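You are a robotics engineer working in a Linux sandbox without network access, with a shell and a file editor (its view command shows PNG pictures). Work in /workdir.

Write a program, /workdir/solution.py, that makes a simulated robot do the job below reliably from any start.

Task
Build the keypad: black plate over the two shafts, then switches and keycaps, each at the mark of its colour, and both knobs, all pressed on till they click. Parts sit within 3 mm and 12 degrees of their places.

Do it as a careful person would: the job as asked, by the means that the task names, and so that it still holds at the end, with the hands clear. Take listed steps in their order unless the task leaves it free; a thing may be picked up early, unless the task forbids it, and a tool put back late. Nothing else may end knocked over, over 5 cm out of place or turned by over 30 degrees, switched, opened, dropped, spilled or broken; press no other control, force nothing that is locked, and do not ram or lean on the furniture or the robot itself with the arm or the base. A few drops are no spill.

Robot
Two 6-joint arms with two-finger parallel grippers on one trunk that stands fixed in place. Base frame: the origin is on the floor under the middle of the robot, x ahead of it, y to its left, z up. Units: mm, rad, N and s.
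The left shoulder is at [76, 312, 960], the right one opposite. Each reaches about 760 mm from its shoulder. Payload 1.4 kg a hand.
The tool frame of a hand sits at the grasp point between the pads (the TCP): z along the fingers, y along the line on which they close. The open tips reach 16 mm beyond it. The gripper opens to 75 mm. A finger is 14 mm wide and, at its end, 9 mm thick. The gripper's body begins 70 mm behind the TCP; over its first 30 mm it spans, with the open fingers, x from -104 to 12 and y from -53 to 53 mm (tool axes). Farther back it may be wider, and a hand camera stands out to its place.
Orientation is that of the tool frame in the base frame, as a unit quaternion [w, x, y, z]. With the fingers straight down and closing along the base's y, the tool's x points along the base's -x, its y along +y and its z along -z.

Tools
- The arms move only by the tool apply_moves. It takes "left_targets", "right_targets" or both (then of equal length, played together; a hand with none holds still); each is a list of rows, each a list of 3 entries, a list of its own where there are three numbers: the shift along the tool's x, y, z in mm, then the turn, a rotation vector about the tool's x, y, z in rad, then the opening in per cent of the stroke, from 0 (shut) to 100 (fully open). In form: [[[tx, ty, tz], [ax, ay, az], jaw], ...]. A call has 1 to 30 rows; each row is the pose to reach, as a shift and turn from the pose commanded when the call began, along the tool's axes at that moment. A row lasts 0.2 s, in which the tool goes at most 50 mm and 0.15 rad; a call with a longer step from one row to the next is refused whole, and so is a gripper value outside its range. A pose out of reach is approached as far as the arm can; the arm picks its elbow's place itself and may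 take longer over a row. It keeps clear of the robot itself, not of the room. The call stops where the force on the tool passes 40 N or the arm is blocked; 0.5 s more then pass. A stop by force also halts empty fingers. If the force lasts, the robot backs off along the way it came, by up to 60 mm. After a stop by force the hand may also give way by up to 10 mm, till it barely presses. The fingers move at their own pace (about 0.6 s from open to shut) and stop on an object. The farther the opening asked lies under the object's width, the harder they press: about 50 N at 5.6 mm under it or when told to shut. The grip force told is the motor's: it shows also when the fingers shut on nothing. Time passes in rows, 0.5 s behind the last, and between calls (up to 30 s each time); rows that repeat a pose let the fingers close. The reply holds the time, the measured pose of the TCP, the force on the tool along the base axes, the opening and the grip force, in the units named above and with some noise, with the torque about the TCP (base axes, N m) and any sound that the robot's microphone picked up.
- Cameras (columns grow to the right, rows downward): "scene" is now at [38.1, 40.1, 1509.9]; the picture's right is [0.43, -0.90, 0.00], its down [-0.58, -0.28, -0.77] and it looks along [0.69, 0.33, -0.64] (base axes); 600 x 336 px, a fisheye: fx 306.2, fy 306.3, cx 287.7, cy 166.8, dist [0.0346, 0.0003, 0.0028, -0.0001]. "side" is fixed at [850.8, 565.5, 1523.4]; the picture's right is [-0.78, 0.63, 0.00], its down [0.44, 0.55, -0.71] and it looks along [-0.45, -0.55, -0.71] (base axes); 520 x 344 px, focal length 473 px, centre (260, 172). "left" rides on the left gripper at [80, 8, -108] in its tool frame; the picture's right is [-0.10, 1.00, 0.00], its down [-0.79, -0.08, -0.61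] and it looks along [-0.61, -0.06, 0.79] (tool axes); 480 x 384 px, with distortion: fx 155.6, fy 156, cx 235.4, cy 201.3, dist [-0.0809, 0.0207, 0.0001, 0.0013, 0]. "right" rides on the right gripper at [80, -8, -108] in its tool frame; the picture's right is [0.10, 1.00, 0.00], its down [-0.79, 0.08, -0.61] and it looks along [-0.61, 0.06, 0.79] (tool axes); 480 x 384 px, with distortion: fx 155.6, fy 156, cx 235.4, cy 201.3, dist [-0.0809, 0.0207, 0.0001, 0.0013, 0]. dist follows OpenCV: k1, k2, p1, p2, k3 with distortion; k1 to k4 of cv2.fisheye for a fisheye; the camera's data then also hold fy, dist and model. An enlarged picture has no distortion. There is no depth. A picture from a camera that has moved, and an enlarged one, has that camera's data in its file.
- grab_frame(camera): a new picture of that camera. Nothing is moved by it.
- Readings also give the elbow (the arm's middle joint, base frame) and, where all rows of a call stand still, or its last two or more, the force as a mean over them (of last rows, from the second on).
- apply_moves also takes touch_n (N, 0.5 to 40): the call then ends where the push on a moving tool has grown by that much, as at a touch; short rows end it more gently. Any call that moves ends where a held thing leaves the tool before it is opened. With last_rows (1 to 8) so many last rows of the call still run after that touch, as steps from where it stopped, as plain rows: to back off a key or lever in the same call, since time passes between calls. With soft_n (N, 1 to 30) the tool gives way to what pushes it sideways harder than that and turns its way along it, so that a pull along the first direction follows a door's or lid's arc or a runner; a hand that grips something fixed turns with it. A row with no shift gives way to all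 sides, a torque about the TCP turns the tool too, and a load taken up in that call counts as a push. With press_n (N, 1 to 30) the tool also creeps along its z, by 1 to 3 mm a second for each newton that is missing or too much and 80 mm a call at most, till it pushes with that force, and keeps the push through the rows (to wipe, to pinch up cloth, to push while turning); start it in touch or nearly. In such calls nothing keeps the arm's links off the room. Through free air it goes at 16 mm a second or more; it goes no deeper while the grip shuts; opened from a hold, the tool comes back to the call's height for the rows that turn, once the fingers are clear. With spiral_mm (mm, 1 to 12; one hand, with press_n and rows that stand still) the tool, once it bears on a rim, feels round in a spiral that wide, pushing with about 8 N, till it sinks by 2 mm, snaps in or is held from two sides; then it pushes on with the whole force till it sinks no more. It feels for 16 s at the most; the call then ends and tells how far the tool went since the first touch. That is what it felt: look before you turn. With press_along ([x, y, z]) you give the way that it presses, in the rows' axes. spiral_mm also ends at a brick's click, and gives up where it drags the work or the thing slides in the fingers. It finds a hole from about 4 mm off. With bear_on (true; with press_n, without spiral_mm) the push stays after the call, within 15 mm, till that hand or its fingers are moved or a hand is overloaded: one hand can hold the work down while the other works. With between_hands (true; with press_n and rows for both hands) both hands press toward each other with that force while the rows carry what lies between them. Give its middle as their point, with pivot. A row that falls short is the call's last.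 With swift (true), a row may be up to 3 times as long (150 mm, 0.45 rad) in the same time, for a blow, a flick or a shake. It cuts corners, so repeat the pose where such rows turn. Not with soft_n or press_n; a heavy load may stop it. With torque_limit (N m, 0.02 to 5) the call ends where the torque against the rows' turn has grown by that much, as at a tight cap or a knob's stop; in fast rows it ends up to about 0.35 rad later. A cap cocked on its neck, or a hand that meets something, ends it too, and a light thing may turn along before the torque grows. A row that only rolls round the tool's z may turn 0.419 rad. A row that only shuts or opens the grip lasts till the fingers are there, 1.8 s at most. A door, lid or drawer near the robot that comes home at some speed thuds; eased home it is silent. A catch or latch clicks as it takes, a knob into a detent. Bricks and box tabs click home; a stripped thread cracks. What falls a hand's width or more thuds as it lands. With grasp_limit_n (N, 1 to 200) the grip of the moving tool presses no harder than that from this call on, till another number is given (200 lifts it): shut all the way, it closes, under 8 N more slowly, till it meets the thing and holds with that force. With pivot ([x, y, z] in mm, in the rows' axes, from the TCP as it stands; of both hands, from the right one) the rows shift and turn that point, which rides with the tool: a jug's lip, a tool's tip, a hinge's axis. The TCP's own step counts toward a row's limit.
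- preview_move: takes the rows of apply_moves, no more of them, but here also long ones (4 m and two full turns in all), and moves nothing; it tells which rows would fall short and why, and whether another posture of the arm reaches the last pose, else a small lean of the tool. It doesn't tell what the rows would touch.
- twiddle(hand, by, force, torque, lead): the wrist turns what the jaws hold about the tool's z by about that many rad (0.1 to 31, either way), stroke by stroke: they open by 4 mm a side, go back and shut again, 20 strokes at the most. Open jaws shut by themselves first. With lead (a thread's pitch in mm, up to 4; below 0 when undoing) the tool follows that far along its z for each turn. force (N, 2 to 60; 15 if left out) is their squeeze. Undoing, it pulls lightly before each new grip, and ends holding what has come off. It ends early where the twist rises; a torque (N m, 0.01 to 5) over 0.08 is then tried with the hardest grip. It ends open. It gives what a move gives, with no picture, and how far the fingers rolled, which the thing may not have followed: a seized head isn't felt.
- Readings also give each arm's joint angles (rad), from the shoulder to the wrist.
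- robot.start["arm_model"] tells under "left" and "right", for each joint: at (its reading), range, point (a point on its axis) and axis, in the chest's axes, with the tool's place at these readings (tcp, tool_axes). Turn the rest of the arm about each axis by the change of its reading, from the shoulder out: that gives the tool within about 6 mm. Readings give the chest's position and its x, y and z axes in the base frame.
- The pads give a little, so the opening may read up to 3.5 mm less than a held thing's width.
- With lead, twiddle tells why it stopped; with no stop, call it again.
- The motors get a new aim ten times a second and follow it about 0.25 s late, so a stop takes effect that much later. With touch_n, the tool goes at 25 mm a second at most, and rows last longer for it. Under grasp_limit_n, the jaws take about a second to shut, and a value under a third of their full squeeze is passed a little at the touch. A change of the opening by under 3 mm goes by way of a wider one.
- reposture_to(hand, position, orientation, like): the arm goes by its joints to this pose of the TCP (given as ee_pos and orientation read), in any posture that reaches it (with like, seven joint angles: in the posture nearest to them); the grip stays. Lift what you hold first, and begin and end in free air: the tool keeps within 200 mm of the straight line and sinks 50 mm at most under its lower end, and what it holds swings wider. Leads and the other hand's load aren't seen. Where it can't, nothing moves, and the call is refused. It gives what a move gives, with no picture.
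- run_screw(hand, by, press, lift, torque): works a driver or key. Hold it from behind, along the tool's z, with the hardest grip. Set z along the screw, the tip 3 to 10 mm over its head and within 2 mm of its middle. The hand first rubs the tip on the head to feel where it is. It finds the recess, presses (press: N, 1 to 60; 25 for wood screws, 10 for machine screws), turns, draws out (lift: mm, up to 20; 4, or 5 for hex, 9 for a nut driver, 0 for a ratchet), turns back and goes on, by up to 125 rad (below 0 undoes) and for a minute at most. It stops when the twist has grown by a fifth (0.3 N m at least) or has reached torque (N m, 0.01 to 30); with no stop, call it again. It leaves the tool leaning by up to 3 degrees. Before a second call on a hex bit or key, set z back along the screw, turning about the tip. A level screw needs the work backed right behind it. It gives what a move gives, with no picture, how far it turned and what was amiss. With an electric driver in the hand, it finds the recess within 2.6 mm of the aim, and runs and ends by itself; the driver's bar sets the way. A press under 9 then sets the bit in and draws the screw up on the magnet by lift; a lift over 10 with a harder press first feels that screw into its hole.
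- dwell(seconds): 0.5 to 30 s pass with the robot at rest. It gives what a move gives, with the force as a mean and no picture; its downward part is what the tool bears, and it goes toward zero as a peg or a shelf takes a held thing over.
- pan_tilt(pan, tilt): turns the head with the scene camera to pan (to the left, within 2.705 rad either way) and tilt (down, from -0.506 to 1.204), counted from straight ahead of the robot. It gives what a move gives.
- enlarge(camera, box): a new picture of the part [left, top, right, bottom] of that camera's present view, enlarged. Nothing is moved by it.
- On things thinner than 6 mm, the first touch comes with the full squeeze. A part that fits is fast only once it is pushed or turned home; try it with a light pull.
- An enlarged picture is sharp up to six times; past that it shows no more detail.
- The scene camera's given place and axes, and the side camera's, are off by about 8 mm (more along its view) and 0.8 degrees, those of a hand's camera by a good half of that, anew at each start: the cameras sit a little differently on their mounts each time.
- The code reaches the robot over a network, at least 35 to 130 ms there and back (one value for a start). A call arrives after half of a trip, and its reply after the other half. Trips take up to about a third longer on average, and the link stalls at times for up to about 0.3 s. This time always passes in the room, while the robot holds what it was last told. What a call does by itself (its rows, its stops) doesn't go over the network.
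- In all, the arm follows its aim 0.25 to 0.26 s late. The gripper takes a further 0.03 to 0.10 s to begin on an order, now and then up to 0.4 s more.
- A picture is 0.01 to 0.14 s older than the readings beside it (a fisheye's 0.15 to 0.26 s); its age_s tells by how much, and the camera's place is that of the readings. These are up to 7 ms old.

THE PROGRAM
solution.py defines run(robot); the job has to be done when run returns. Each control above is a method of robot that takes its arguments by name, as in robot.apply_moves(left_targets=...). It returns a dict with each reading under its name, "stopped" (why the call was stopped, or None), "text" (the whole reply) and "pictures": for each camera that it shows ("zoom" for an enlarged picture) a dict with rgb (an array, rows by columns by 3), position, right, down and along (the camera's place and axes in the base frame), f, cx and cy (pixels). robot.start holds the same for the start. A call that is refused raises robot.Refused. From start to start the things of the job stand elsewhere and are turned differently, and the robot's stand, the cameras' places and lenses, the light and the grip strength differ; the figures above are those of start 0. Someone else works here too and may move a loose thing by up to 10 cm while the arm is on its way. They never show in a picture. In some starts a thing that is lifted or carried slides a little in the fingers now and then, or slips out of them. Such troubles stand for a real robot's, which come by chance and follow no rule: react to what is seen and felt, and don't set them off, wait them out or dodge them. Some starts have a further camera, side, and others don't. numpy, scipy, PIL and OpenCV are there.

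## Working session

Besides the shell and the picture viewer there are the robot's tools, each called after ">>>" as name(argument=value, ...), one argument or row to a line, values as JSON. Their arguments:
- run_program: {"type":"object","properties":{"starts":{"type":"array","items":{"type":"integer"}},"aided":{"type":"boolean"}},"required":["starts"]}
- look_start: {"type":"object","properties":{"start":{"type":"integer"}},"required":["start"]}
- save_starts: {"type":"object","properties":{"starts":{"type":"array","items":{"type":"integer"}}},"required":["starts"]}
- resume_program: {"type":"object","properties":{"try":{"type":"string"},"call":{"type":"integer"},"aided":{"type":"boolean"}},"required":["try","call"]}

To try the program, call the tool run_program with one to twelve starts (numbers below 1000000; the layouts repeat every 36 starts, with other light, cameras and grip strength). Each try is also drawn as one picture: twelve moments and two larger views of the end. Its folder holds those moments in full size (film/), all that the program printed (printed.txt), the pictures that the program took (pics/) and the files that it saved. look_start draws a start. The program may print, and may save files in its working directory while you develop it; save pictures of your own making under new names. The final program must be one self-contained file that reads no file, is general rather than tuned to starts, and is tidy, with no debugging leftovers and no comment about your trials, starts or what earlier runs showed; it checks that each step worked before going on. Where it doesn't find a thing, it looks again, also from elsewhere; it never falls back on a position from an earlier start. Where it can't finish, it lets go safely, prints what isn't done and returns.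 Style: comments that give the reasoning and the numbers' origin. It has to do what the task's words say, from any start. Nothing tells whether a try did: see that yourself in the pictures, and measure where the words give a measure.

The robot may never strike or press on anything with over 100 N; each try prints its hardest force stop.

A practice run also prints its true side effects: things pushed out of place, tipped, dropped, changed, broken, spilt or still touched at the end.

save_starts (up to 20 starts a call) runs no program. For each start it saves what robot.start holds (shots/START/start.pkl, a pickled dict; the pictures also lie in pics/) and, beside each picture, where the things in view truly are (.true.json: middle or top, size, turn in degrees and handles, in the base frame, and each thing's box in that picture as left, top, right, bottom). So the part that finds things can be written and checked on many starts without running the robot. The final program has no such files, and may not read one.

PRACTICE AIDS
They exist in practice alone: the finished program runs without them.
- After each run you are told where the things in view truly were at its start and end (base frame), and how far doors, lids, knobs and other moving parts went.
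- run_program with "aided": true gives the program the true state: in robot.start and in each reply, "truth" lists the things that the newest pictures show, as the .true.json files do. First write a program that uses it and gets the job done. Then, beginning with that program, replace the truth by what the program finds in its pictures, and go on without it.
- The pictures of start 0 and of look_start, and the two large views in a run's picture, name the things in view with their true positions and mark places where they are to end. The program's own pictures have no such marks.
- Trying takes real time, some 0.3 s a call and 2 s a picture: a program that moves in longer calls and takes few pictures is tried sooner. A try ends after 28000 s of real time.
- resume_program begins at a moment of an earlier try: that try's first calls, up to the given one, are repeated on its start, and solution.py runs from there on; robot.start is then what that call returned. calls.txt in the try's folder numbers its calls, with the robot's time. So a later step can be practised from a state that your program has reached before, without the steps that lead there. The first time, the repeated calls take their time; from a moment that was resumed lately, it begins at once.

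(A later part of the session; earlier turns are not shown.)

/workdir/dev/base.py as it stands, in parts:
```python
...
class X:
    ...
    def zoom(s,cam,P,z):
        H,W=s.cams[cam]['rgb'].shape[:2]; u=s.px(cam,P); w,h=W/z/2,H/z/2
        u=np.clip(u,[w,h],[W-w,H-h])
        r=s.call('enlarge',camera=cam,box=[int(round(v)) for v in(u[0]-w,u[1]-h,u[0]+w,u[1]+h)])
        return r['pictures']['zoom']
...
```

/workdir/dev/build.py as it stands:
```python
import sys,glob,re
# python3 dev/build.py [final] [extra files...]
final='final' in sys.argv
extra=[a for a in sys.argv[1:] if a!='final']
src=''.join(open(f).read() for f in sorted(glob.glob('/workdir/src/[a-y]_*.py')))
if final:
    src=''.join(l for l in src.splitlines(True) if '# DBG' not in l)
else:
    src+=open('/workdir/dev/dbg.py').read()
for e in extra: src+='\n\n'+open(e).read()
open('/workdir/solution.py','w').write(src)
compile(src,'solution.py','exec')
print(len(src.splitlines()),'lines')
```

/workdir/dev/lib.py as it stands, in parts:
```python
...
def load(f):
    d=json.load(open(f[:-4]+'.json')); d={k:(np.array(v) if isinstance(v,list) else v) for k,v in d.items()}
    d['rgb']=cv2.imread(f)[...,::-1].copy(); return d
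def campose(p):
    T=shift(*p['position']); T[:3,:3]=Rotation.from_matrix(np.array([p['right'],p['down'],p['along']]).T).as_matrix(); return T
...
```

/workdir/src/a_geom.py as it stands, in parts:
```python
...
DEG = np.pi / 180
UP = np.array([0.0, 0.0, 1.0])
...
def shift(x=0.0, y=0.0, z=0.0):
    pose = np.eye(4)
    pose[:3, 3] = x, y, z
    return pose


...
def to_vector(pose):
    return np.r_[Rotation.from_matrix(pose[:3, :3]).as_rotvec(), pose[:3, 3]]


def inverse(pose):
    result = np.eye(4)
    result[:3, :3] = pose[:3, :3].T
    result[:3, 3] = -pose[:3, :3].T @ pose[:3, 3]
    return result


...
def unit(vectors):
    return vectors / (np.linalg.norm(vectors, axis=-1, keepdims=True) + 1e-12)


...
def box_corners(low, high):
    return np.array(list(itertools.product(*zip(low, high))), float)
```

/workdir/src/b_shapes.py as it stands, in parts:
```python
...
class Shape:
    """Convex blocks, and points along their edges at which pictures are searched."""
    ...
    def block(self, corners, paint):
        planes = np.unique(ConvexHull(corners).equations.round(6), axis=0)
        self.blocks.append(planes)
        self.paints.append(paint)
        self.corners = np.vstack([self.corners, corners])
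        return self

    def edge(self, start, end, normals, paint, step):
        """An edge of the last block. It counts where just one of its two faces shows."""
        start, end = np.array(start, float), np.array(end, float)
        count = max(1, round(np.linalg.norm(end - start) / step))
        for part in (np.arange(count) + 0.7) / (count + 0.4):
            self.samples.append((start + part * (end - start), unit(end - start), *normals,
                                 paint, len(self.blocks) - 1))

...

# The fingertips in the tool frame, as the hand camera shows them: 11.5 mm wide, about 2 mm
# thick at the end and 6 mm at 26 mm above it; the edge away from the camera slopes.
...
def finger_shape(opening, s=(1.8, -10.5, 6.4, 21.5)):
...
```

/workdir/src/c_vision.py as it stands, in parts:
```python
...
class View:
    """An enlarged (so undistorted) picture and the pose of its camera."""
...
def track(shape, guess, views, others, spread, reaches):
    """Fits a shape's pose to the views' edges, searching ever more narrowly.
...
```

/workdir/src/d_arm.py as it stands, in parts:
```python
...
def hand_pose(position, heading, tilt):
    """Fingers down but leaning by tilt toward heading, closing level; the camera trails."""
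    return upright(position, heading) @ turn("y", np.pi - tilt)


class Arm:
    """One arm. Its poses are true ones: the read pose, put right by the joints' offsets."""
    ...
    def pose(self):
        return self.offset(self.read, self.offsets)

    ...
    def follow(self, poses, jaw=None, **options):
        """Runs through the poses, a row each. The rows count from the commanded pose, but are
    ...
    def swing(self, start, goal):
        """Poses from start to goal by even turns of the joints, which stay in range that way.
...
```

```bash
cd /workdir; cat dev/x4.py; ls runs/013_start3 runs/013_start3/pics | head -60; cat runs/013_start3/log.txt | grep -v "^  call" | tail -30; cat dev/m.py dev/kin.py; cat shots/0/pics/000_scene.true.json | head -c 2500
```

```text
def lift(arm, h):
    G = shift(z=h) @ arm.pose
    for _ in range(4):
        arm.line(shift(z=G[2, 3] - arm.pose[2, 3]) @ arm.pose, 15)
        if arm.pose[2, 3] > G[2, 3] - 6: break
CM = case_shape(COLOURS, marks_only=True)
def see_case(arm, case):
    v = arm.look(around(CS, case, 10)); o = [arm.fingers()]
    T, q = track(CM, case, [v], o, [.02, .02, .03, 6, 6, 4], (10, 6, 3))
    T, q = track(CS, T, [v], o, [.02, .02, .03, 6, 6, 4], (2.5, 1.2, .6)); log("case", q, sketch(v, CS, T, o)); return T
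def tips(arm, case, tag):
    T = inverse(case) @ arm.pose
    log("TIPS", tag, carry(T, [(TIP_FRONT, 0, TIP_Z), (TIP_BACK, 0, TIP_Z)]).ravel(), "w", arm.opening)
def run(robot):
    L, case, a = start_up(robot)
    for jaw, t in ((0, -10), (0, 0), (0, 15), (0, 30), (0, 42), (20, 15), (20, 0)):
        P = lambda low: grasp_pose(upright(carry(case, (0, 16, 0)), 0), a, t * DEG, low)
        travel(L, P(15), 830, jaw=jaw); case = see_case(L, case); L.line(P(5), 5)
        press(L, 3, 8); tips(L, see_case(L, case), f"touch jaw {jaw} tilt {t}"); lift(L, 25)
    for t in (20, 0):
        P = lambda low: grasp_pose(upright(carry(case, (14, 1.5 if t else 0, 0)), 0), a, t * DEG, low)
        travel(L, P(15), 830, jaw=0); case = see_case(L, case); L.line(P(8), 5); case = see_case(L, case); settle(L, P(3))
        press(L, 4, 8); case = see_case(L, case); tips(L, case, f"socket tilt {t}")
        L.look(carry(L.pose, [(0, 0, 16)]))
        r = L.stay(8, 25, grasp_limit_n=8, press_n=4, press_along=(L.pose[:3, :3].T @ -UP).tolist()); tips(L, see_case(L, case), "opened")
        L.look(carry(L.pose, [(0, 0, 16)]))
        L.grip(0); lift(L, 25)
runs/013_start3:
calls.txt
film
film.png
fit_001.jpg
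fit_002.jpg
fit_003.jpg
fit_004.jpg
fit_005.jpg
fit_006.jpg
fit_007.jpg
fit_008.jpg
fit_009.jpg
fit_010.jpg
fit_011.jpg
fit_012.jpg
fit_013.jpg
fit_014.jpg
fit_015.jpg
fit_016.jpg
fit_017.jpg
fit_018.jpg
fit_019.jpg
fit_020.jpg
fit_021.jpg
fit_022.jpg
fit_023.jpg
fit_024.jpg
fit_025.jpg
fit_026.jpg
fit_027.jpg
fit_028.jpg
log.txt
pics
printed.txt
solution.py
texts.txt

runs/013_start3/pics:
000_left.json
000_left.png
000_right.json
000_right.png
000_scene.json
000_scene.png
000_side.json
000_side.png
006_zoom.json
006_zoom.png
007_zoom.json
007_zoom.png
011_zoom.json
011_zoom.png
015_zoom.json
015_zoom.png
019_zoom.json
019_zoom.png
023_zoom.json
023_zoom.png
027_zoom.json
case 1.0 14
TIPS touch jaw 0 tilt 30 [ 1.17 14.68  3.01  1.14 24.59  8.85] w 0.0
case 1.0 15
PRESS 3 {} moved [ 2.54 -2.12 -3.02] F [-1.6, 0.8, 4.0] t=88.4 
case 0.98 16
TIPS touch jaw 0 tilt 42 [ 1.82 16.67  2.32  1.84 25.1  10.14] w 0.0
case 1.0 17
PRESS 3 {} moved [ 0.41 -0.3  -3.29] F [0.7, -1.7, 5.1] t=99.6 
case 1.0 18
TIPS touch jaw 20 tilt 15 [ 0.77 11.71  3.68  0.74 22.8   6.72] w 20.3
case 1.0 19
PRESS 3 {} moved [ 0.28  0.99 -1.02] F [0.8, -0.3, 3.8] t=110.7 
case 1.0 20
TIPS touch jaw 20 tilt 0 [-0.19 11.02  4.05 -0.17 22.52  4.11] w 20.1
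case 1.0 21
case 1.0 22
settled [-1.57  1.5  -0.33] [-0.32  0.45  0.15]
PRESS 4 {} moved [-0.1 -0.2 -0.7] F [-2.2, -0.2, 4.6] t=126.3 
case 1.0 23
TIPS socket tilt 20 [12.63 -4.43  2.56 12.68  6.4   6.43] w 0.2
case 0.98 24
TIPS opened [17.    0.68  3.55 16.99 11.43  7.61] w 25.0
case 1.0 25
case 1.0 26
settled [0.19 0.38 0.75] [ 0.02 -0.26  0.02]
PRESS 4 {} moved [ 0.  -0.1 -0.3] F [0.5, 0.9, 5.3] t=146.0 
case 1.0 27
TIPS socket tilt 0 [12.94 -4.76  4.08 12.86  6.74  4.16] w 0.0
case 0.99 28
TIPS opened [ 8.15 -4.15  4.23  8.09  7.35  4.29] w 24.8
import sys,cv2,numpy as np
out=sys.argv[1]; n=int(sys.argv[2]); sc=float(sys.argv[3])
ims=[]
for f in sys.argv[4:]:
    im=cv2.imread(f); im=cv2.resize(im,None,fx=sc,fy=sc,interpolation=cv2.INTER_CUBIC if sc>=1 else cv2.INTER_AREA)
    cv2.putText(im,f.split('/')[-1][:-4],(2,12),0,.4,(0,255,255),1); ims.append(im)
H=max(i.shape[0] for i in ims);W=max(i.shape[1] for i in ims)
ims=[np.pad(i,((0,H-i.shape[0]),(0,W-i.shape[1]),(0,0))) for i in ims]
while len(ims)%n: ims.append(np.zeros_like(ims[0]))
cv2.imwrite(out,np.vstack([np.hstack(ims[i:i+n]) for i in range(0,len(ims),n)]))
import numpy as np, pickle, json, glob
from scipy.spatial.transform import Rotation as Rot
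def Rz(a): c,s=np.cos(a),np.sin(a); return np.array([[c,-s,0],[s,c,0],[0,0,1.]])
def Ry(a): c,s=np.cos(a),np.sin(a); return np.array([[c,0,s],[0,1,0],[-s,0,c]])
def toolR(head,tilt): return Rz(head)@Ry(-tilt)@np.diag([-1.,1,-1])
def fk(m,q):
    R=np.eye(3);t=np.zeros(3)
    for a,p,q0,qq in zip(m['axis'],m['point'],m['at'],q):
        a=np.array(a);p=np.array(p)
        if not a.any(): continue
        Q=Rot.from_rotvec(a/np.linalg.norm(a)*(qq-q0)).as_matrix()
        t=t+R@(p-Q@p);R=R@Q
    return R@np.array(m['tcp'])+t+[0,0,960],R@np.array(m['tool_axes']).T
def ik(side,p,R):
    b=np.array([60,300*side,960.])
    W=p-166.6*R[:,2]-44*R[:,0]-b
    az=np.arctan2(W[1],W[0]); e=np.array([np.cos(az),np.sin(az),0]); n=np.array([-e[1],e[0],0])
    z=R[:,2]; yaw=np.arcsin(z@n); ang=np.arctan2(z@e,z[2])%(2*np.pi)
    u=np.array([np.sin(ang),np.cos(ang)])
    w=np.array([W@e-20,W[2]])-73.6*u
    d=np.linalg.norm(w); L1,L2=264,252.3
    slack=L1+L2-d
    c=np.clip((d*d-L1*L1-L2*L2)/(2*L1*L2),-1,1); el=np.arccos(c)
    q1=np.arctan2(w[0],w[1])-np.arctan2(L2*np.sin(el),L1+L2*np.cos(el))
    q3=el+.2402;q4=ang-q1-q3
    a5=np.cos(ang)*e-np.sin(ang)*np.array([0,0,1.])
    roll=np.arctan2(np.cross(a5,R[:,0])@z,a5@R[:,0])
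    return np.array([az,q1,q3,q4,yaw,roll]),slack
def truth(s):
    T={}
    for f in glob.glob(f'/workdir/shots/{s}/pics/*.true.json'):
        for t in json.load(open(f))['things']: T[(t['name'],tuple(t['centre']))]=t
    return list(T.values())
if __name__=='__main__':
    d=pickle.load(open('shots/0/start.pkl','rb'))
    for h,sd in(('left',1),('right',-1)):
      for q in ([0.159, 0.946, 0.0, 0.942, 1.258, 1.573, 0.161],[.3,.5,0,1.2,.7,1.2,1.]):
        p,R=fk(d['arm_model'][h],q); print(h,q,p.round(1),ik(sd,p,R))
    def mint(sd,p,heads,ext=10,hov=25):
        for t in range(0,60,1):
            for hd in heads:
                R=toolR(hd,np.radians(t)); ok=True
                for dz in(0,hov):
                    q,s=ik(sd,np.array(p)+[0,0,dz]-ext*R[:,2],R)
                    ok&= s>8 and q[3]<1.48 and abs(q[5])<1.95 and q[2]<2.95
                if ok: return t
        return 99
    for s in range(36):
        T=truth(s); c=[t for t in T if t['name']=='keypad case'][0]; y=np.radians(c['yaw']); a=np.array([np.cos(y),np.sin(y),0]); C=np.array(c['centre'])
        o=f'{s:2d} '
        for sd in(1,-1):
            o+='LR'[sd<0]+' plate %2d'%mint(sd,C,[y,y+np.pi])
            o+=' along '+','.join('%2d'%mint(sd,C+a*k+[0,0,8],[y,y+np.pi]) for k in(-39,39))
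            o+=' across '+','.join('%2d'%mint(sd,C+a*k+[0,0,8],[y+np.pi/2,y-np.pi/2]) for k in(-39,39))
            o+=' knob '+','.join('%2d'%mint(sd,C+a*k+[0,0,15],np.radians(np.arange(-180,180,15))) for k in(-75,75))+' | '
        print(o)
        o='     '
        for t in sorted(T,key=lambda t:t['name'].split()[-1]):
            if t['name'].split()[-1] in('switch','keycap','knob','plate'):
                y=np.radians(t['yaw']); hs=y+np.arange(4)*np.pi/2 if 'knob' not in t['name'] else np.radians(np.arange(-180,180,15))
                if 'plate' in t['name']: hs=[y,y+np.pi]
                o+=t['name'].split()[-1][:3]+'%2d/%2d '%tuple(mint(sd,t['centre'],hs) for sd in(1,-1))
        print(o)
{"time_s": 0.0, "things": [{"name": "keypad case", "centre": [586.0, 129.0, 778.0], "size": [196.0, 66.0, 36.0], "yaw": -88.0, "tilt": 0, "foot_top_z": [760.0, 796.0], "box": [304, 221, 374, 262]}, {"name": "black switch plate", "centre": [435.0, 64.0, 774.0], "size": [184.0, 36.0, 4.0], "yaw": -98.0, "tilt": 0, "foot_top_z": [772.0, 776.0], "box": [309, 266, 378, 312]}, {"name": "red key switch", "centre": [487.0, 219.0, 771.0], "size": [16.0, 16.0, 21.0], "yaw": 105.0, "tilt": 0, "foot_top_z": [760.0, 781.0]}, {"name": "yellow key switch", "centre": [516.0, 176.0, 771.0], "size": [16.0, 16.0, 21.0], "yaw": -143.0, "tilt": 0, "foot_top_z": [760.0, 781.0]}, {"name": "green key switch", "centre": [442.0, 195.0, 771.0], "size": [16.0, 16.0, 21.0], "yaw": -37.0, "tilt": 0, "foot_top_z": [760.0, 781.0]}, {"name": "blue key switch", "centre": [519.0, 290.0, 771.0], "size": [16.0, 16.0, 21.0], "yaw": 125.0, "tilt": 0, "foot_top_z": [760.0, 781.0]}, {"name": "red keycap", "centre": [439.0, -148.0, 765.0], "size": [18.0, 18.0, 11.0], "yaw": 131.0, "tilt": 0, "foot_top_z": [760.0, 771.0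]}, {"name": "yellow keycap", "centre": [503.0, 18.0, 765.0], "size": [18.0, 18.0, 11.0], "yaw": 168.0, "tilt": 0, "foot_top_z": [760.0, 771.0]}, {"name": "green keycap", "centre": [540.0, -179.0, 765.0], "size": [18.0, 18.0, 11.0], "yaw": -52.0, "tilt": 0, "foot_top_z": [760.0, 771.0]}, {"name": "blue keycap", "centre": [536.0, -30.0, 765.0], "size": [18.0, 18.0, 11.0], "yaw": -82.0, "tilt": 0, "foot_top_z": [760.0, 771.0]}, {"name": "silver knob", "centre": [605.0, -14.0, 768.0], "size": [22.0, 22.0, 16.0], "yaw": -108.0, "tilt": 0, "foot_top_z": [760.0, 776.0], "box": [381, 247, 389, 256]}, {"name": "silver knob", "centre": [494.0, -64.0, 768.0], "size": [22.0, 22.0, 16.0], "yaw": -87.0, "tilt": 0, "foot_top_z": [760.0, 776.0], "box": [388, 282, 397, 292]}, {"name": "plate rest", "centre": [435.0, 64.0, 766.0], "size": [130.0, 48.0, 12.0], "yaw": -98.0, "tilt": 0, "foot_top_z": [760.0, 772.0], "box": [317, 270, 369, 311]}]}
```

View /workdir/start0/pics/000_scene.png

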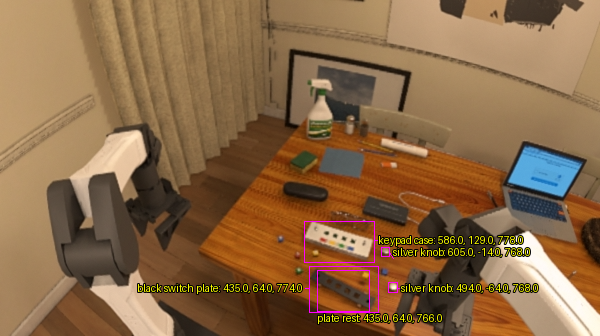

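```bash
cd /workdir; python3 dev/m.py dev/a.png 3 0.55 runs/013_start3/fit_0{01,08,10,14,23,27}.jpg; ls runs/012_start3/ runs/011_start3 | head -100 | tr '\n' ' '; cat runs/013_start3/texts.txt | tail -22
```

```text
runs/011_start3: calls.txt film film.png fit_001.jpg fit_002.jpg fit_003.jpg fit_004.jpg fit_005.jpg fit_006.jpg fit_007.jpg fit_008.jpg fit_009.jpg fit_010.jpg fit_011.jpg fit_012.jpg fit_013.jpg fit_014.jpg fit_015.jpg fit_016.jpg fit_017.jpg fit_018.jpg fit_019.jpg fit_020.jpg fit_021.jpg fit_022.jpg fit_023.jpg fit_024.jpg fit_025.jpg fit_026.jpg fit_027.jpg fit_028.jpg fit_029.jpg fit_030.jpg fit_031.jpg fit_032.jpg fit_033.jpg fit_034.jpg fit_035.jpg fit_036.jpg fit_037.jpg fit_038.jpg fit_039.jpg fit_040.jpg fit_041.jpg fit_042.jpg fit_043.jpg fit_044.jpg fit_045.jpg fit_046.jpg fit_047.jpg fit_048.jpg fit_049.jpg fit_050.jpg fit_051.jpg fit_052.jpg fit_053.jpg fit_054.jpg fit_055.jpg fit_056.jpg fit_057.jpg fit_058.jpg fit_059.jpg fit_060.jpg fit_061.jpg fit_062.jpg fit_063.jpg fit_064.jpg fit_065.jpg fit_066.jpg fit_067.jpg fit_068.jpg fit_069.jpg fit_070.jpg log.txt pics printed.txt solution.py texts.txt views.pkl  runs/012_start3/: calls.txt film film.png log.txt pics printed.txt solution.py steps.pkl texts.txt clock: 156.6
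left_ee_pos: [434.2, 49.7, 822.6]
left_orientation: [0.0, -0.038, 0.999, 0.002]
left_wrist_force: [-3.1, 2.8, -1.8]
left_wrist_torque: [-0.08, -0.08, -0.01]
left_grip_width: 0.1
left_finger_force: 29.3
left_joint angles: [0.534, 0.97, 0.0, 1.025, 1.148, 1.574, 0.609]
left_elbow: [264.5, 178.4, 1107.7]
right_ee_pos: [197.6, -529.5, 1050.2]
right_orientation: [0.075, 0.498, 0.863, -0.043]
right_wrist_force: [0.6, -0.4, -0.1]
right_wrist_torque: [-0.01, 0.01, 0.0]
right_grip_width: 75.1
right_finger_force: 0.1
right_joint angles: [-1.031, 0.028, 0.0, 1.499, 1.442, 1.573, 0.016]
right_elbow: [73.3, -323.0, 1225.3]
left joints allow a turn about the tool's z of: [2.793, -1.396]
chest position: [0.1, -0.1, 960.2]
chest axes: [[1.0, 0.0, 0.0], [0.0, 1.0, 0.0], [0.0, 0.0, 1.0]]
head pan, tilt: [-0.332, 1.201] 
```

View /workdir/dev/a.png

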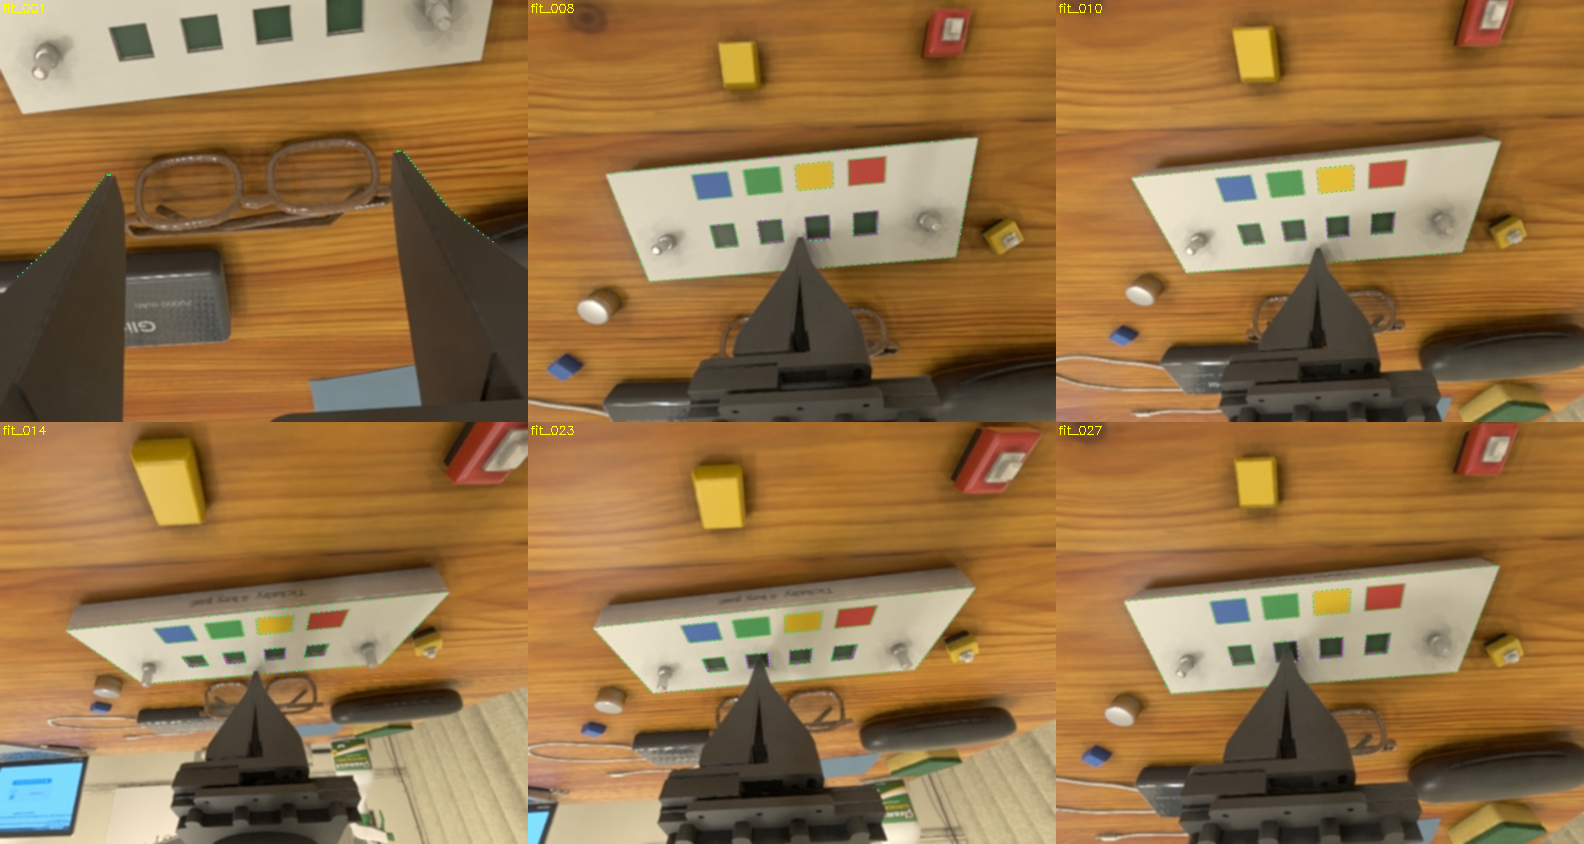

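```bash
cd /workdir; cat > dev/t14.py <<'EOF'
exec(open('/workdir/dev/lib.py').read())
def log(*a,**k): pass
class Rb: pass
out=[]
for s in range(36):
    st=pickle.load(open(f'shots/{s}/start.pkl','rb')); rb=Rb(); rb.start=st
    for h in('left','right'):
        arm=Arm(rb,h); p=st['pictures'][h]
        K=np.array([[p['f'],0,p['cx']-.5],[0,p['fy'],p['cy']-.5],[0,0,1]]); F=p['f']*2
        K2=np.array([[F,0,240-.5],[0,F,192-.5],[0,0,1]])
        m1,m2=cv2.initUndistortRectifyMap(K,np.array(p['dist'],float),None,K2,(480,384),cv2.CV_32FC1)
        im=cv2.remap(p['rgb'],m1,m2,cv2.INTER_CUBIC)
        v=View(dict(rgb=im,f=F,cx=240,cy=192),arm.pose@arm.mount)
        T,q=track(finger_shape(75),arm.pose,[v],[],[.002,.002,.008,6,6,6],(9,5,2,1,.6))
        d=to_vector(inverse(arm.pose)@T); out.append([*d[3:],d[2]/DEG,q,p['f']])
out=np.array(out); ok=out[:,4]>.8
print(ok.sum(),np.median(out[ok],0),out[ok].std(0)); print(out[6:8])
los=unit(np.array([-74,0,124.])); print(np.median(out[ok,:3]@los),np.std(out[ok,:3]@los))
EOF
python3 dev/t14.py; ls runs/004_start0/pics runs/005_start3/pics runs/006_start17/pics | grep png | tr '\n' ' '; cat runs/006_start17/calls.txt | cut -c1-150 | head -50
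```

```text
70 [  2.27   0.11  -4.32  -0.03   0.99 155.6 ] [3.63 3.   4.22 0.21 0.05 0.  ]
[[ -1.09  -1.62   4.65   0.03   0.94 155.6 ]
 [  3.53  -2.92  -1.05   0.49   0.98 155.6 ]]
-5.320041789499873 4.868585020183664
000_left.png 000_right.png 000_scene.png 000_side.png 002_zoom.png 003_zoom.png 004_zoom.png 005_zoom.png 008_zoom.png 010_zoom.png 012_left.png 013_zoom.png 000_left.png 000_right.png 000_scene.png 000_side.png 003_zoom.png 004_zoom.png 006_zoom.png 007_zoom.png 008_zoom.png 009_zoom.png 012_zoom.png 013_zoom.png 014_zoom.png 018_zoom.png 019_zoom.png 020_zoom.png 024_zoom.png 025_zoom.png 026_zoom.png 031_zoom.png 032_zoom.png 035_zoom.png 036_zoom.png 040_zoom.png 041_zoom.png 044_zoom.png 045_zoom.png 049_zoom.png 050_zoom.png 053_zoom.png 054_zoom.png 058_zoom.png 059_zoom.png 000_left.png 000_right.png 000_scene.png 000_side.png 004_zoom.png 006_zoom.png 009_zoom.png 011_zoom.png 014_zoom.png 016_zoom.png 019_zoom.png 021_zoom.png 024_zoom.png 026_zoom.png 029_zoom.png 031_zoom.png 034_zoom.png 036_zoom.png 039_zoom.png 041_zoom.png 044_zoom.png 046_zoom.png 049_zoom.png 051_zoom.png 054_zoom.png 057_zoom.png 061_zoom.png 063_zoom.png 066_zoom.png 068_zoom.png 071_zoom.png 073_zoom.png 076_zoom.png 078_zoom.png 081_zoom.png 083_zoom.png 086_zoom.png 089_zoom.png 091_zoom.png 093_zoom.png 096_zoom.png 098_zoom.png 100_zoom.png 103_zoom.png 105_zoom.png 107_zoom.png 110_zoom.png 112_zoom.png 1 2.2 s apply_moves
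2 5.9 s apply_moves
3 6.0 s enlarge
4 9.5 s apply_moves
5 9.6 s enlarge
6 11.7 s apply_moves
7 11.8 s enlarge
8 13.2 s apply_moves
9 13.4 s enlarge
10 17.2 s apply_moves
11 17.3 s enlarge
12 20.8 s apply_moves
13 20.9 s enlarge
14 23.4 s apply_moves
15 23.5 s enlarge
16 25.3 s apply_moves
17 25.4 s enlarge
18 28.7 s apply_moves
19 28.8 s enlarge
20 31.8 s apply_moves
21 31.9 s enlarge
22 34.0 s apply_moves
23 34.1 s enlarge
24 36.2 s apply_moves
25 36.3 s enlarge
26 39.2 s apply_moves
27 39.3 s enlarge
28 42.0 s apply_moves
29 42.1 s enlarge
30 47.5 s apply_moves
31 47.6 s enlarge
32 51.9 s apply_moves
33 52.0 s enlarge
34 53.5 s apply_moves
35 53.7 s enlarge
36 57.2 s apply_moves
37 57.3 s enlarge
38 59.3 s apply_moves
39 59.4 s enlarge
40 63.4 s apply_moves
41 63.6 s enlarge
42 65.6 s apply_moves
43 65.7 s enlarge
44 70.8 s apply_moves
45 70.9 s enlarge
46 74.0 s apply_moves
47 77.5 s apply_moves
48 77.6 s enlarge
49 79.5 s apply_moves
50 79.7 s enlarge
```

```bash
cd /workdir; python3 dev/m.py dev/a.png 2 1 runs/004_start0/pics/00{2,3,4,5}_zoom.png; cat runs/004_start0/pics/002_zoom.json; echo; cat runs/004_start0/pics/005_zoom.json; echo; cat runs/004_start0/pics/000_scene.json; grep -n "enlarge\|pan_tilt" runs/004_start0/solution.py
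```

```text
{"position": [850.8, 565.5, 1523.4], "right": [-0.777, 0.6295, 0.0], "down": [0.4439, 0.5479, -0.709], "along": [-0.4464, -0.5509, -0.7052], "f": 1477.8, "cx": 369.5, "cy": -134.5, "age_s": 0.048}
{"position": [850.8, 565.5, 1523.4], "right": [-0.777, 0.6295, 0.0], "down": [0.4439, 0.5479, -0.709], "along": [-0.4464, -0.5509, -0.7052], "f": 1806.3, "cx": 508.4, "cy": 84.1, "age_s": 0.06}
{"position": [38.1, 40.1, 1509.9], "right": [0.43, -0.9028, 0.0], "down": [-0.578, -0.2753, -0.7682], "along": [0.6935, 0.3303, -0.6402], "f": 306.2, "cx": 287.7, "cy": 166.8, "fy": 306.3, "dist": [0.0346, 0.0003, 0.0028, -0.0001], "model": "fisheye", "age_s": 0.187}26:        r=robot.enlarge(camera=cam,box=box)
40:    r=robot.pan_tilt(pan=0.2,tilt=1.0);print(r['text'],list(r['pictures']))
```

View /workdir/dev/a.png

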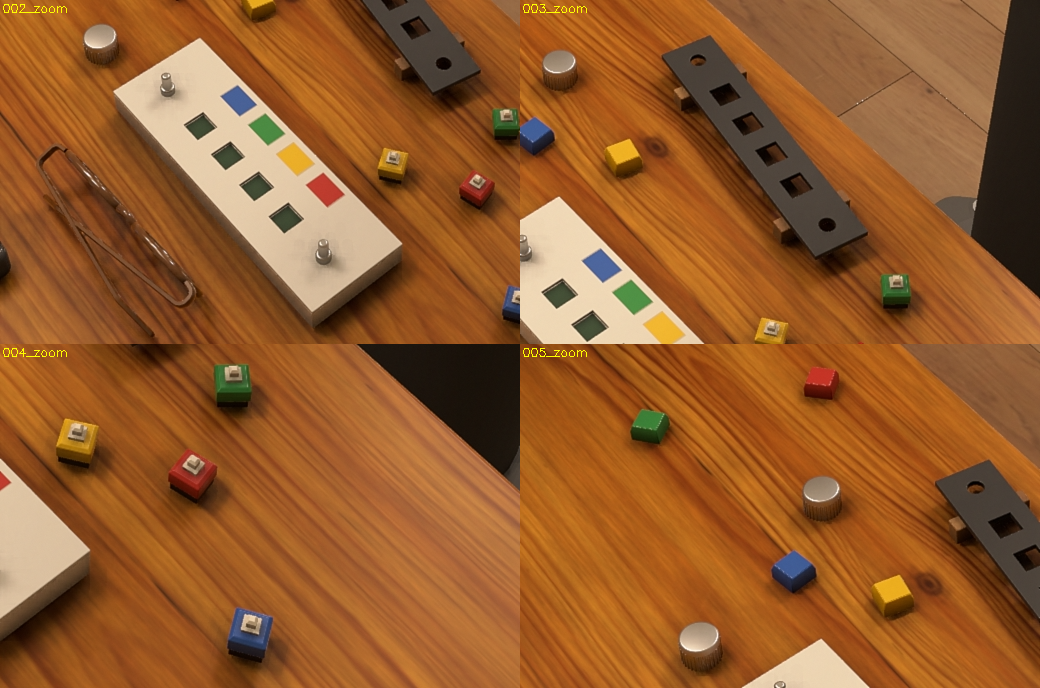

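```bash
cd /workdir; python3 - <<'EOF'
s=open('src/b_shapes.py').read()
i=s.index('# The fingertips in the tool frame')
s=s[:i]+'''# The pads are 14 mm wide and end 16 mm beyond the TCP. The hand's camera shows the fingers
# tapering to a tip 1.8 mm thick at (8, 12) in the tool's x and z; the far edge slopes.
PAD_HALF, PAD_END, PAD_THICK = 7.0, 16.0, 9.0
TIP_X, TIP_Z = 8.0, 11.9


def finger_shape(opening):
    shape = Shape()
    sections = [(TIP_Z, -3.5, 1.8), (-14.6, -26, 6.4), (-49, -68, 21.5)]
    front = np.array([1.0, 0, 0])
    for side, pair in itertools.product((-1, 1), zip(sections, sections[1:])):
        shape.block(np.vstack([box_corners((back, side * opening / 2, z),
                                           (TIP_X, side * (opening / 2 + thick), z))
                               for z, back, thick in pair]), "dark")
        start, end = (np.array([TIP_X, side * (opening / 2 + thick), z]) for z, _, thick in pair)
        shape.edge(start, end + (0 if start[2] == TIP_Z else 0.6) * (start - end),
                   (front, unit(side * np.cross(front, end - start))), "dark", 1.5)
        if start[2] == TIP_Z:
            shape.edge(start - (0, side * 1.6, 0), start - (0, side * 0.5, 0), (front, UP), "dark", 0.25)
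    return shape
'''
open('src/b_shapes.py','w').write(s)
EOF
python3 dev/t14.py | head -1
cat > dev/x5.py <<'EOF'
def run(robot):
    for h in ("left", "right"):
        arm = Arm(robot, h); s = arm.side
        P = hand_pose([200, 560 * s, 1050], 60 * s * DEG, 10 * DEG)
        arm.follow(arm.swing(arm.pose, P) + [P])
    r = robot.pan_tilt(pan=0.0, tilt=1.1)
    for y in (33, 123, 213):
        for x in (48, 208, 368):
            robot.enlarge(camera="scene", box=[x, y, x + 160, y + 90])
    for pan in (-.85, .85):
        robot.pan_tilt(pan=pan, tilt=1.1)
EOF
python3 dev/build.py dev/x5.py
```

```text
70 [  0.28   0.11  -0.35  -0.04   1.   155.6 ] [3.62 3.   4.2  0.21 0.05 0.  ]
600 lines
```

>>> run_program(
  starts=[2,13],
  aided=true,
)

```text
start 2: the program ran to its end; ended at 16 s after 14 calls; force stops 0; side effects: none; picture: runs/014_start2/film.png
truly, at the start (base frame, mm): keypad case middle [310.0, 396.0, 778.0], turned 103.0 degrees; black switch plate middle [188.0, 405.0, 774.0], turned -89.0 degrees; red key switch middle [326.0, 528.0, 771.0], turned 127.0 degrees; yellow key switch middle [259.0, 577.0, 771.0], turned -67.0 degrees; green key switch middle [188.0, 548.0, 771.0], turned 59.0 degrees; blue key switch middle [203.0, 610.0, 771.0], turned 63.0 degrees; red keycap middle [222.0, 279.0, 765.0], turned -79.0 degrees; yellow keycap middle [392.0, 305.0, 765.0], turned 125.0 degrees; green keycap middle [295.0, 150.0, 765.0], turned 62.0 degrees; blue keycap middle [246.0, 151.0, 765.0], turned -99.0 degrees; silver knob middle [358.0, 229.0, 768.0], turned -93.0 degrees; silver knob middle [449.0, 182.0, 768.0], turned 60.0 degrees; plate rest middle [188.0, 405.0, 766.0], turned -89.0 degrees; folded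 glasses middle [428.0, 420.0, 781.0], turned -86.0 degrees; power bank middle [515.0, 320.0, 772.0], turned -90.0 degrees; green stylus middle [385.0, -300.0, 830.0], turned -90.0 degrees
truly, at the end (base frame, mm): keypad case middle [310.0, 396.0, 778.0], turned 103.0 degrees; black switch plate middle [188.0, 405.0, 774.0], turned -89.0 degrees; red key switch middle [326.0, 528.0, 771.0], turned 127.0 degrees; yellow key switch middle [259.0, 577.0, 771.0], turned -67.0 degrees; green key switch middle [188.0, 548.0, 771.0], turned 59.0 degrees; blue key switch middle [203.0, 610.0, 771.0], turned 63.0 degrees; red keycap middle [222.0, 279.0, 765.0], turned -79.0 degrees; yellow keycap middle [392.0, 305.0, 765.0], turned 125.0 degrees; green keycap middle [295.0, 150.0, 765.0], turned 62.0 degrees; blue keycap middle [246.0, 151.0, 765.0], turned -99.0 degrees; silver knob middle [358.0, 229.0, 768.0], turned -93.0 degrees; silver knob middle [449.0, 182.0, 768.0], turned 60.0 degrees; plate rest middle [188.0, 405.0, 766.0], turned -89.0 degrees; folded glasses middle [428.0, 420.0, 781.0], turned -86.0 degrees; green stylus middle [385.0, -300.0, 830.0], turned -90.0 degrees; glasses case middle [480.0, 600.0, 780.0], turned -80.0 degrees

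start 13: the program ran to its end; ended at 16 s after 14 calls; force stops 0; side effects: none; picture: runs/014_start13/film.png
truly, at the start (base frame, mm): keypad case middle [335.0, 414.0, 778.0], turned -82.0 degrees; black switch plate middle [219.0, 406.0, 774.0], turned -87.0 degrees; red key switch middle [222.0, 575.0, 771.0], turned -94.0 degrees; yellow key switch middle [198.0, 628.0, 771.0], turned -19.0 degrees; green key switch middle [156.0, 441.0, 771.0], turned -54.0 degrees; blue key switch middle [209.0, 537.0, 771.0], turned -151.0 degrees; red keycap middle [287.0, 159.0, 765.0], turned 31.0 degrees; yellow keycap middle [284.0, 233.0, 765.0], turned 160.0 degrees; green keycap middle [196.0, 243.0, 765.0], turned -11.0 degrees; blue keycap middle [342.0, 201.0, 765.0], turned 165.0 degrees; silver knob middle [384.0, 260.0, 768.0], turned 25.0 degrees; silver knob middle [245.0, 113.0, 768.0], turned 18.0 degrees; plate rest middle [219.0, 406.0, 766.0], turned -87.0 degrees; folded glasses middle [428.0, 420.0, 781.0], turned -86.0 degrees; power bank middle [515.0, 320.0, 772.0], turned -90.0 degrees; green stylus middle [385.0, -300.0, 830.0], turned -90.0 degrees
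truly, at the end (base frame, mm): keypad case middle [335.0, 414.0, 778.0], turned -82.0 degrees; black switch plate middle [219.0, 406.0, 774.0], turned -87.0 degrees; red key switch middle [222.0, 575.0, 771.0], turned -94.0 degrees; yellow key switch middle [198.0, 628.0, 771.0], turned -19.0 degrees; green key switch middle [156.0, 441.0, 771.0], turned -54.0 degrees; blue key switch middle [209.0, 537.0, 771.0], turned -151.0 degrees; red keycap middle [287.0, 159.0, 765.0], turned 31.0 degrees; yellow keycap middle [284.0, 233.0, 765.0], turned 160.0 degrees; green keycap middle [196.0, 243.0, 765.0], turned -11.0 degrees; blue keycap middle [342.0, 201.0, 765.0], turned 165.0 degrees; silver knob middle [384.0, 260.0, 768.0], turned 25.0 degrees; silver knob middle [245.0, 113.0, 768.0], turned 18.0 degrees; plate rest middle [219.0, 406.0, 766.0], turned -87.0 degrees; folded glasses middle [428.0, 420.0, 781.0], turned -86.0 degrees; green stylus middle [385.0, -300.0, 830.0], turned -90.0 degrees; glasses case middle [480.0, 600.0, 780.0], turned -80.0 degrees
```

```bash
cd /workdir; ls runs/014_start13/pics/*.png | tr '\n' ' '; python3 dev/m.py dev/a.png 3 0.8 runs/014_start13/pics/0{03,13,14}_scene.png runs/014_start13/pics/0{04,05,06,07,08,09,10,11,12}_zoom.png; cat runs/014_start13/pics/004_zoom.json runs/014_start13/pics/008_zoom.json runs/014_start13/pics/013_scene.json
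```

```text
runs/014_start13/pics/000_left.png runs/014_start13/pics/000_right.png runs/014_start13/pics/000_scene.png runs/014_start13/pics/000_side.png runs/014_start13/pics/005_zoom.png runs/014_start13/pics/006_zoom.png runs/014_start13/pics/007_zoom.png runs/014_start13/pics/008_zoom.png runs/014_start13/pics/009_zoom.png runs/014_start13/pics/010_zoom.png runs/014_start13/pics/011_zoom.png runs/014_start13/pics/012_zoom.png runs/014_start13/pics/013_zoom.png {"position": [21.9, 0.1, 1476.9], "right": [0.0005, -1.0, 0.0], "down": [-0.8906, -0.0004, -0.4549], "along": [0.4549, 0.0002, -0.8906], "f": 850.0, "cx": 825.8, "cy": 295.6, "age_s": 0.193}[ WARN:0@0.018] global loadsave.cpp:275 findDecoder imread_('runs/014_start13/pics/003_scene.png'): can't open/read file: check file path/integrity
Traceback (most recent call last):
  File "/workdir/dev/m.py", line 5, in <module>
    im=cv2.imread(f); im=cv2.resize(im,None,fx=sc,fy=sc,interpolation=cv2.INTER_CUBIC if sc>=1 else cv2.INTER_AREA)
                         ~~~~~~~~~~^^^^^^^^^^^^^^^^^^^^^^^^^^^^^^^^^^^^^^^^^^^^^^^^^^^^^^^^^^^^^^^^^^^^^^^^^^^^^^^^
cv2.error: OpenCV(4.12.0) /io/opencv/modules/imgproc/src/resize.cpp:4208: error: (-215:Assertion failed) !ssize.empty() in function 'resize'

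cat: runs/014_start13/pics/004_zoom.json: No such file or directory
cat: runs/014_start13/pics/013_scene.json: No such file or directory
```

View /workdir/dev/a.png

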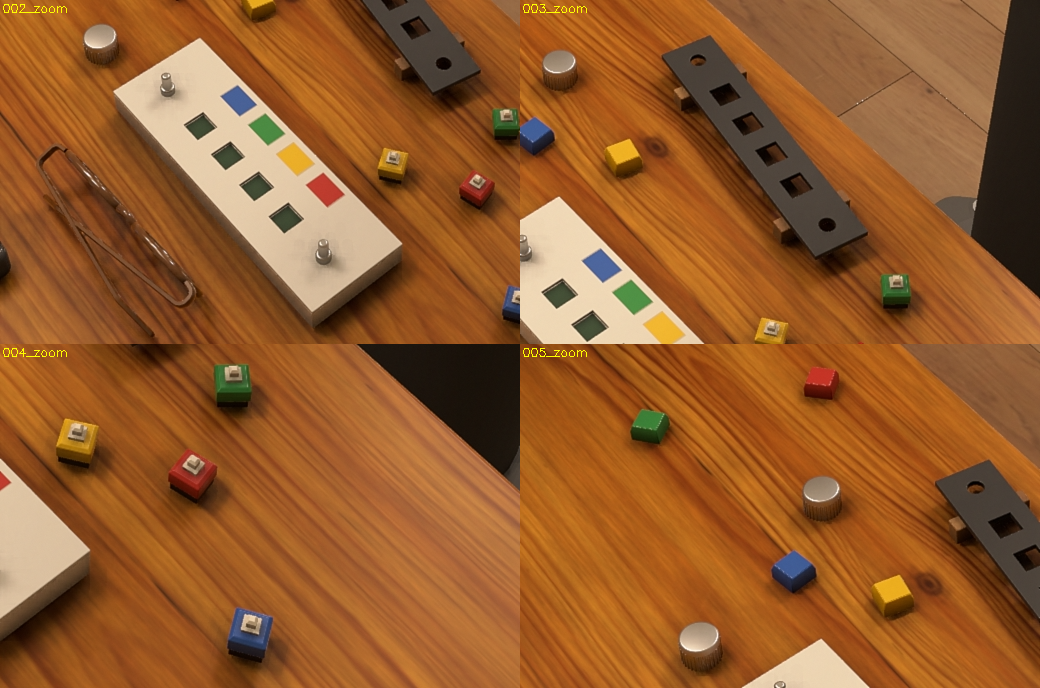

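```bash
cd /workdir; cat > dev/t15.py <<'EOF'
exec(open('/workdir/dev/lib.py').read())
import sys
def mosaic(pics):
    eye=pics[0]['position']; F=950; W,H=1900,1150
    pose=shift(*eye); pose[:3,:3]=np.array([[0,-1,0],[-1,0,0],[0,0,-1]]).T
    cx,cy=W/2,H-80
    acc=np.zeros((H,W,3),np.float32); wt=np.zeros((H,W),np.float32)
    for p in pics:
        R=campose(p)[:3,:3].T@pose[:3,:3]
        K=np.array([[p['f'],0,p['cx']-.5],[0,p['f'],p['cy']-.5],[0,0,1]]); K2=np.array([[F,0,cx-.5],[0,F,cy-.5],[0,0,1]])
        M=K@R@np.linalg.inv(K2); h,w=p['rgb'].shape[:2]
        e=np.minimum.outer(np.minimum(np.arange(h),np.arange(h)[::-1]),np.minimum(np.arange(w),np.arange(w)[::-1])).astype(np.float32)
        a=cv2.warpPerspective(e,M,(W,H),flags=cv2.INTER_LINEAR|cv2.WARP_INVERSE_MAP)
        im=cv2.warpPerspective(p['rgb'].astype(np.float32),M,(W,H),flags=cv2.INTER_CUBIC|cv2.WARP_INVERSE_MAP)
        acc+=im*a[...,None]; wt+=a
    return acc/(wt[...,None]+1e-6)
ims=[]
for s in (13,):
    pics=[load(f) for f in sorted(glob.glob(f'runs/014_start{s}/pics/*zoom.png'))]
    print([(p['f'],p['rgb'].shape[:2]) for p in pics])
    ims.append(mosaic(pics).clip(0,255).astype(np.uint8)[...,::-1])
cv2.imwrite('dev/a.png',np.vstack(ims))
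EOF
python3 dev/t15.py
```

```text
[(776.8, (600, 600)), (1058.3, (600, 600)), (774.9, (600, 600)), (850.0, (600, 600)), (1117.2, (600, 600)), (847.8, (600, 600)), (774.1, (600, 600)), (1056.6, (600, 600)), (771.8, (600, 600))]
```

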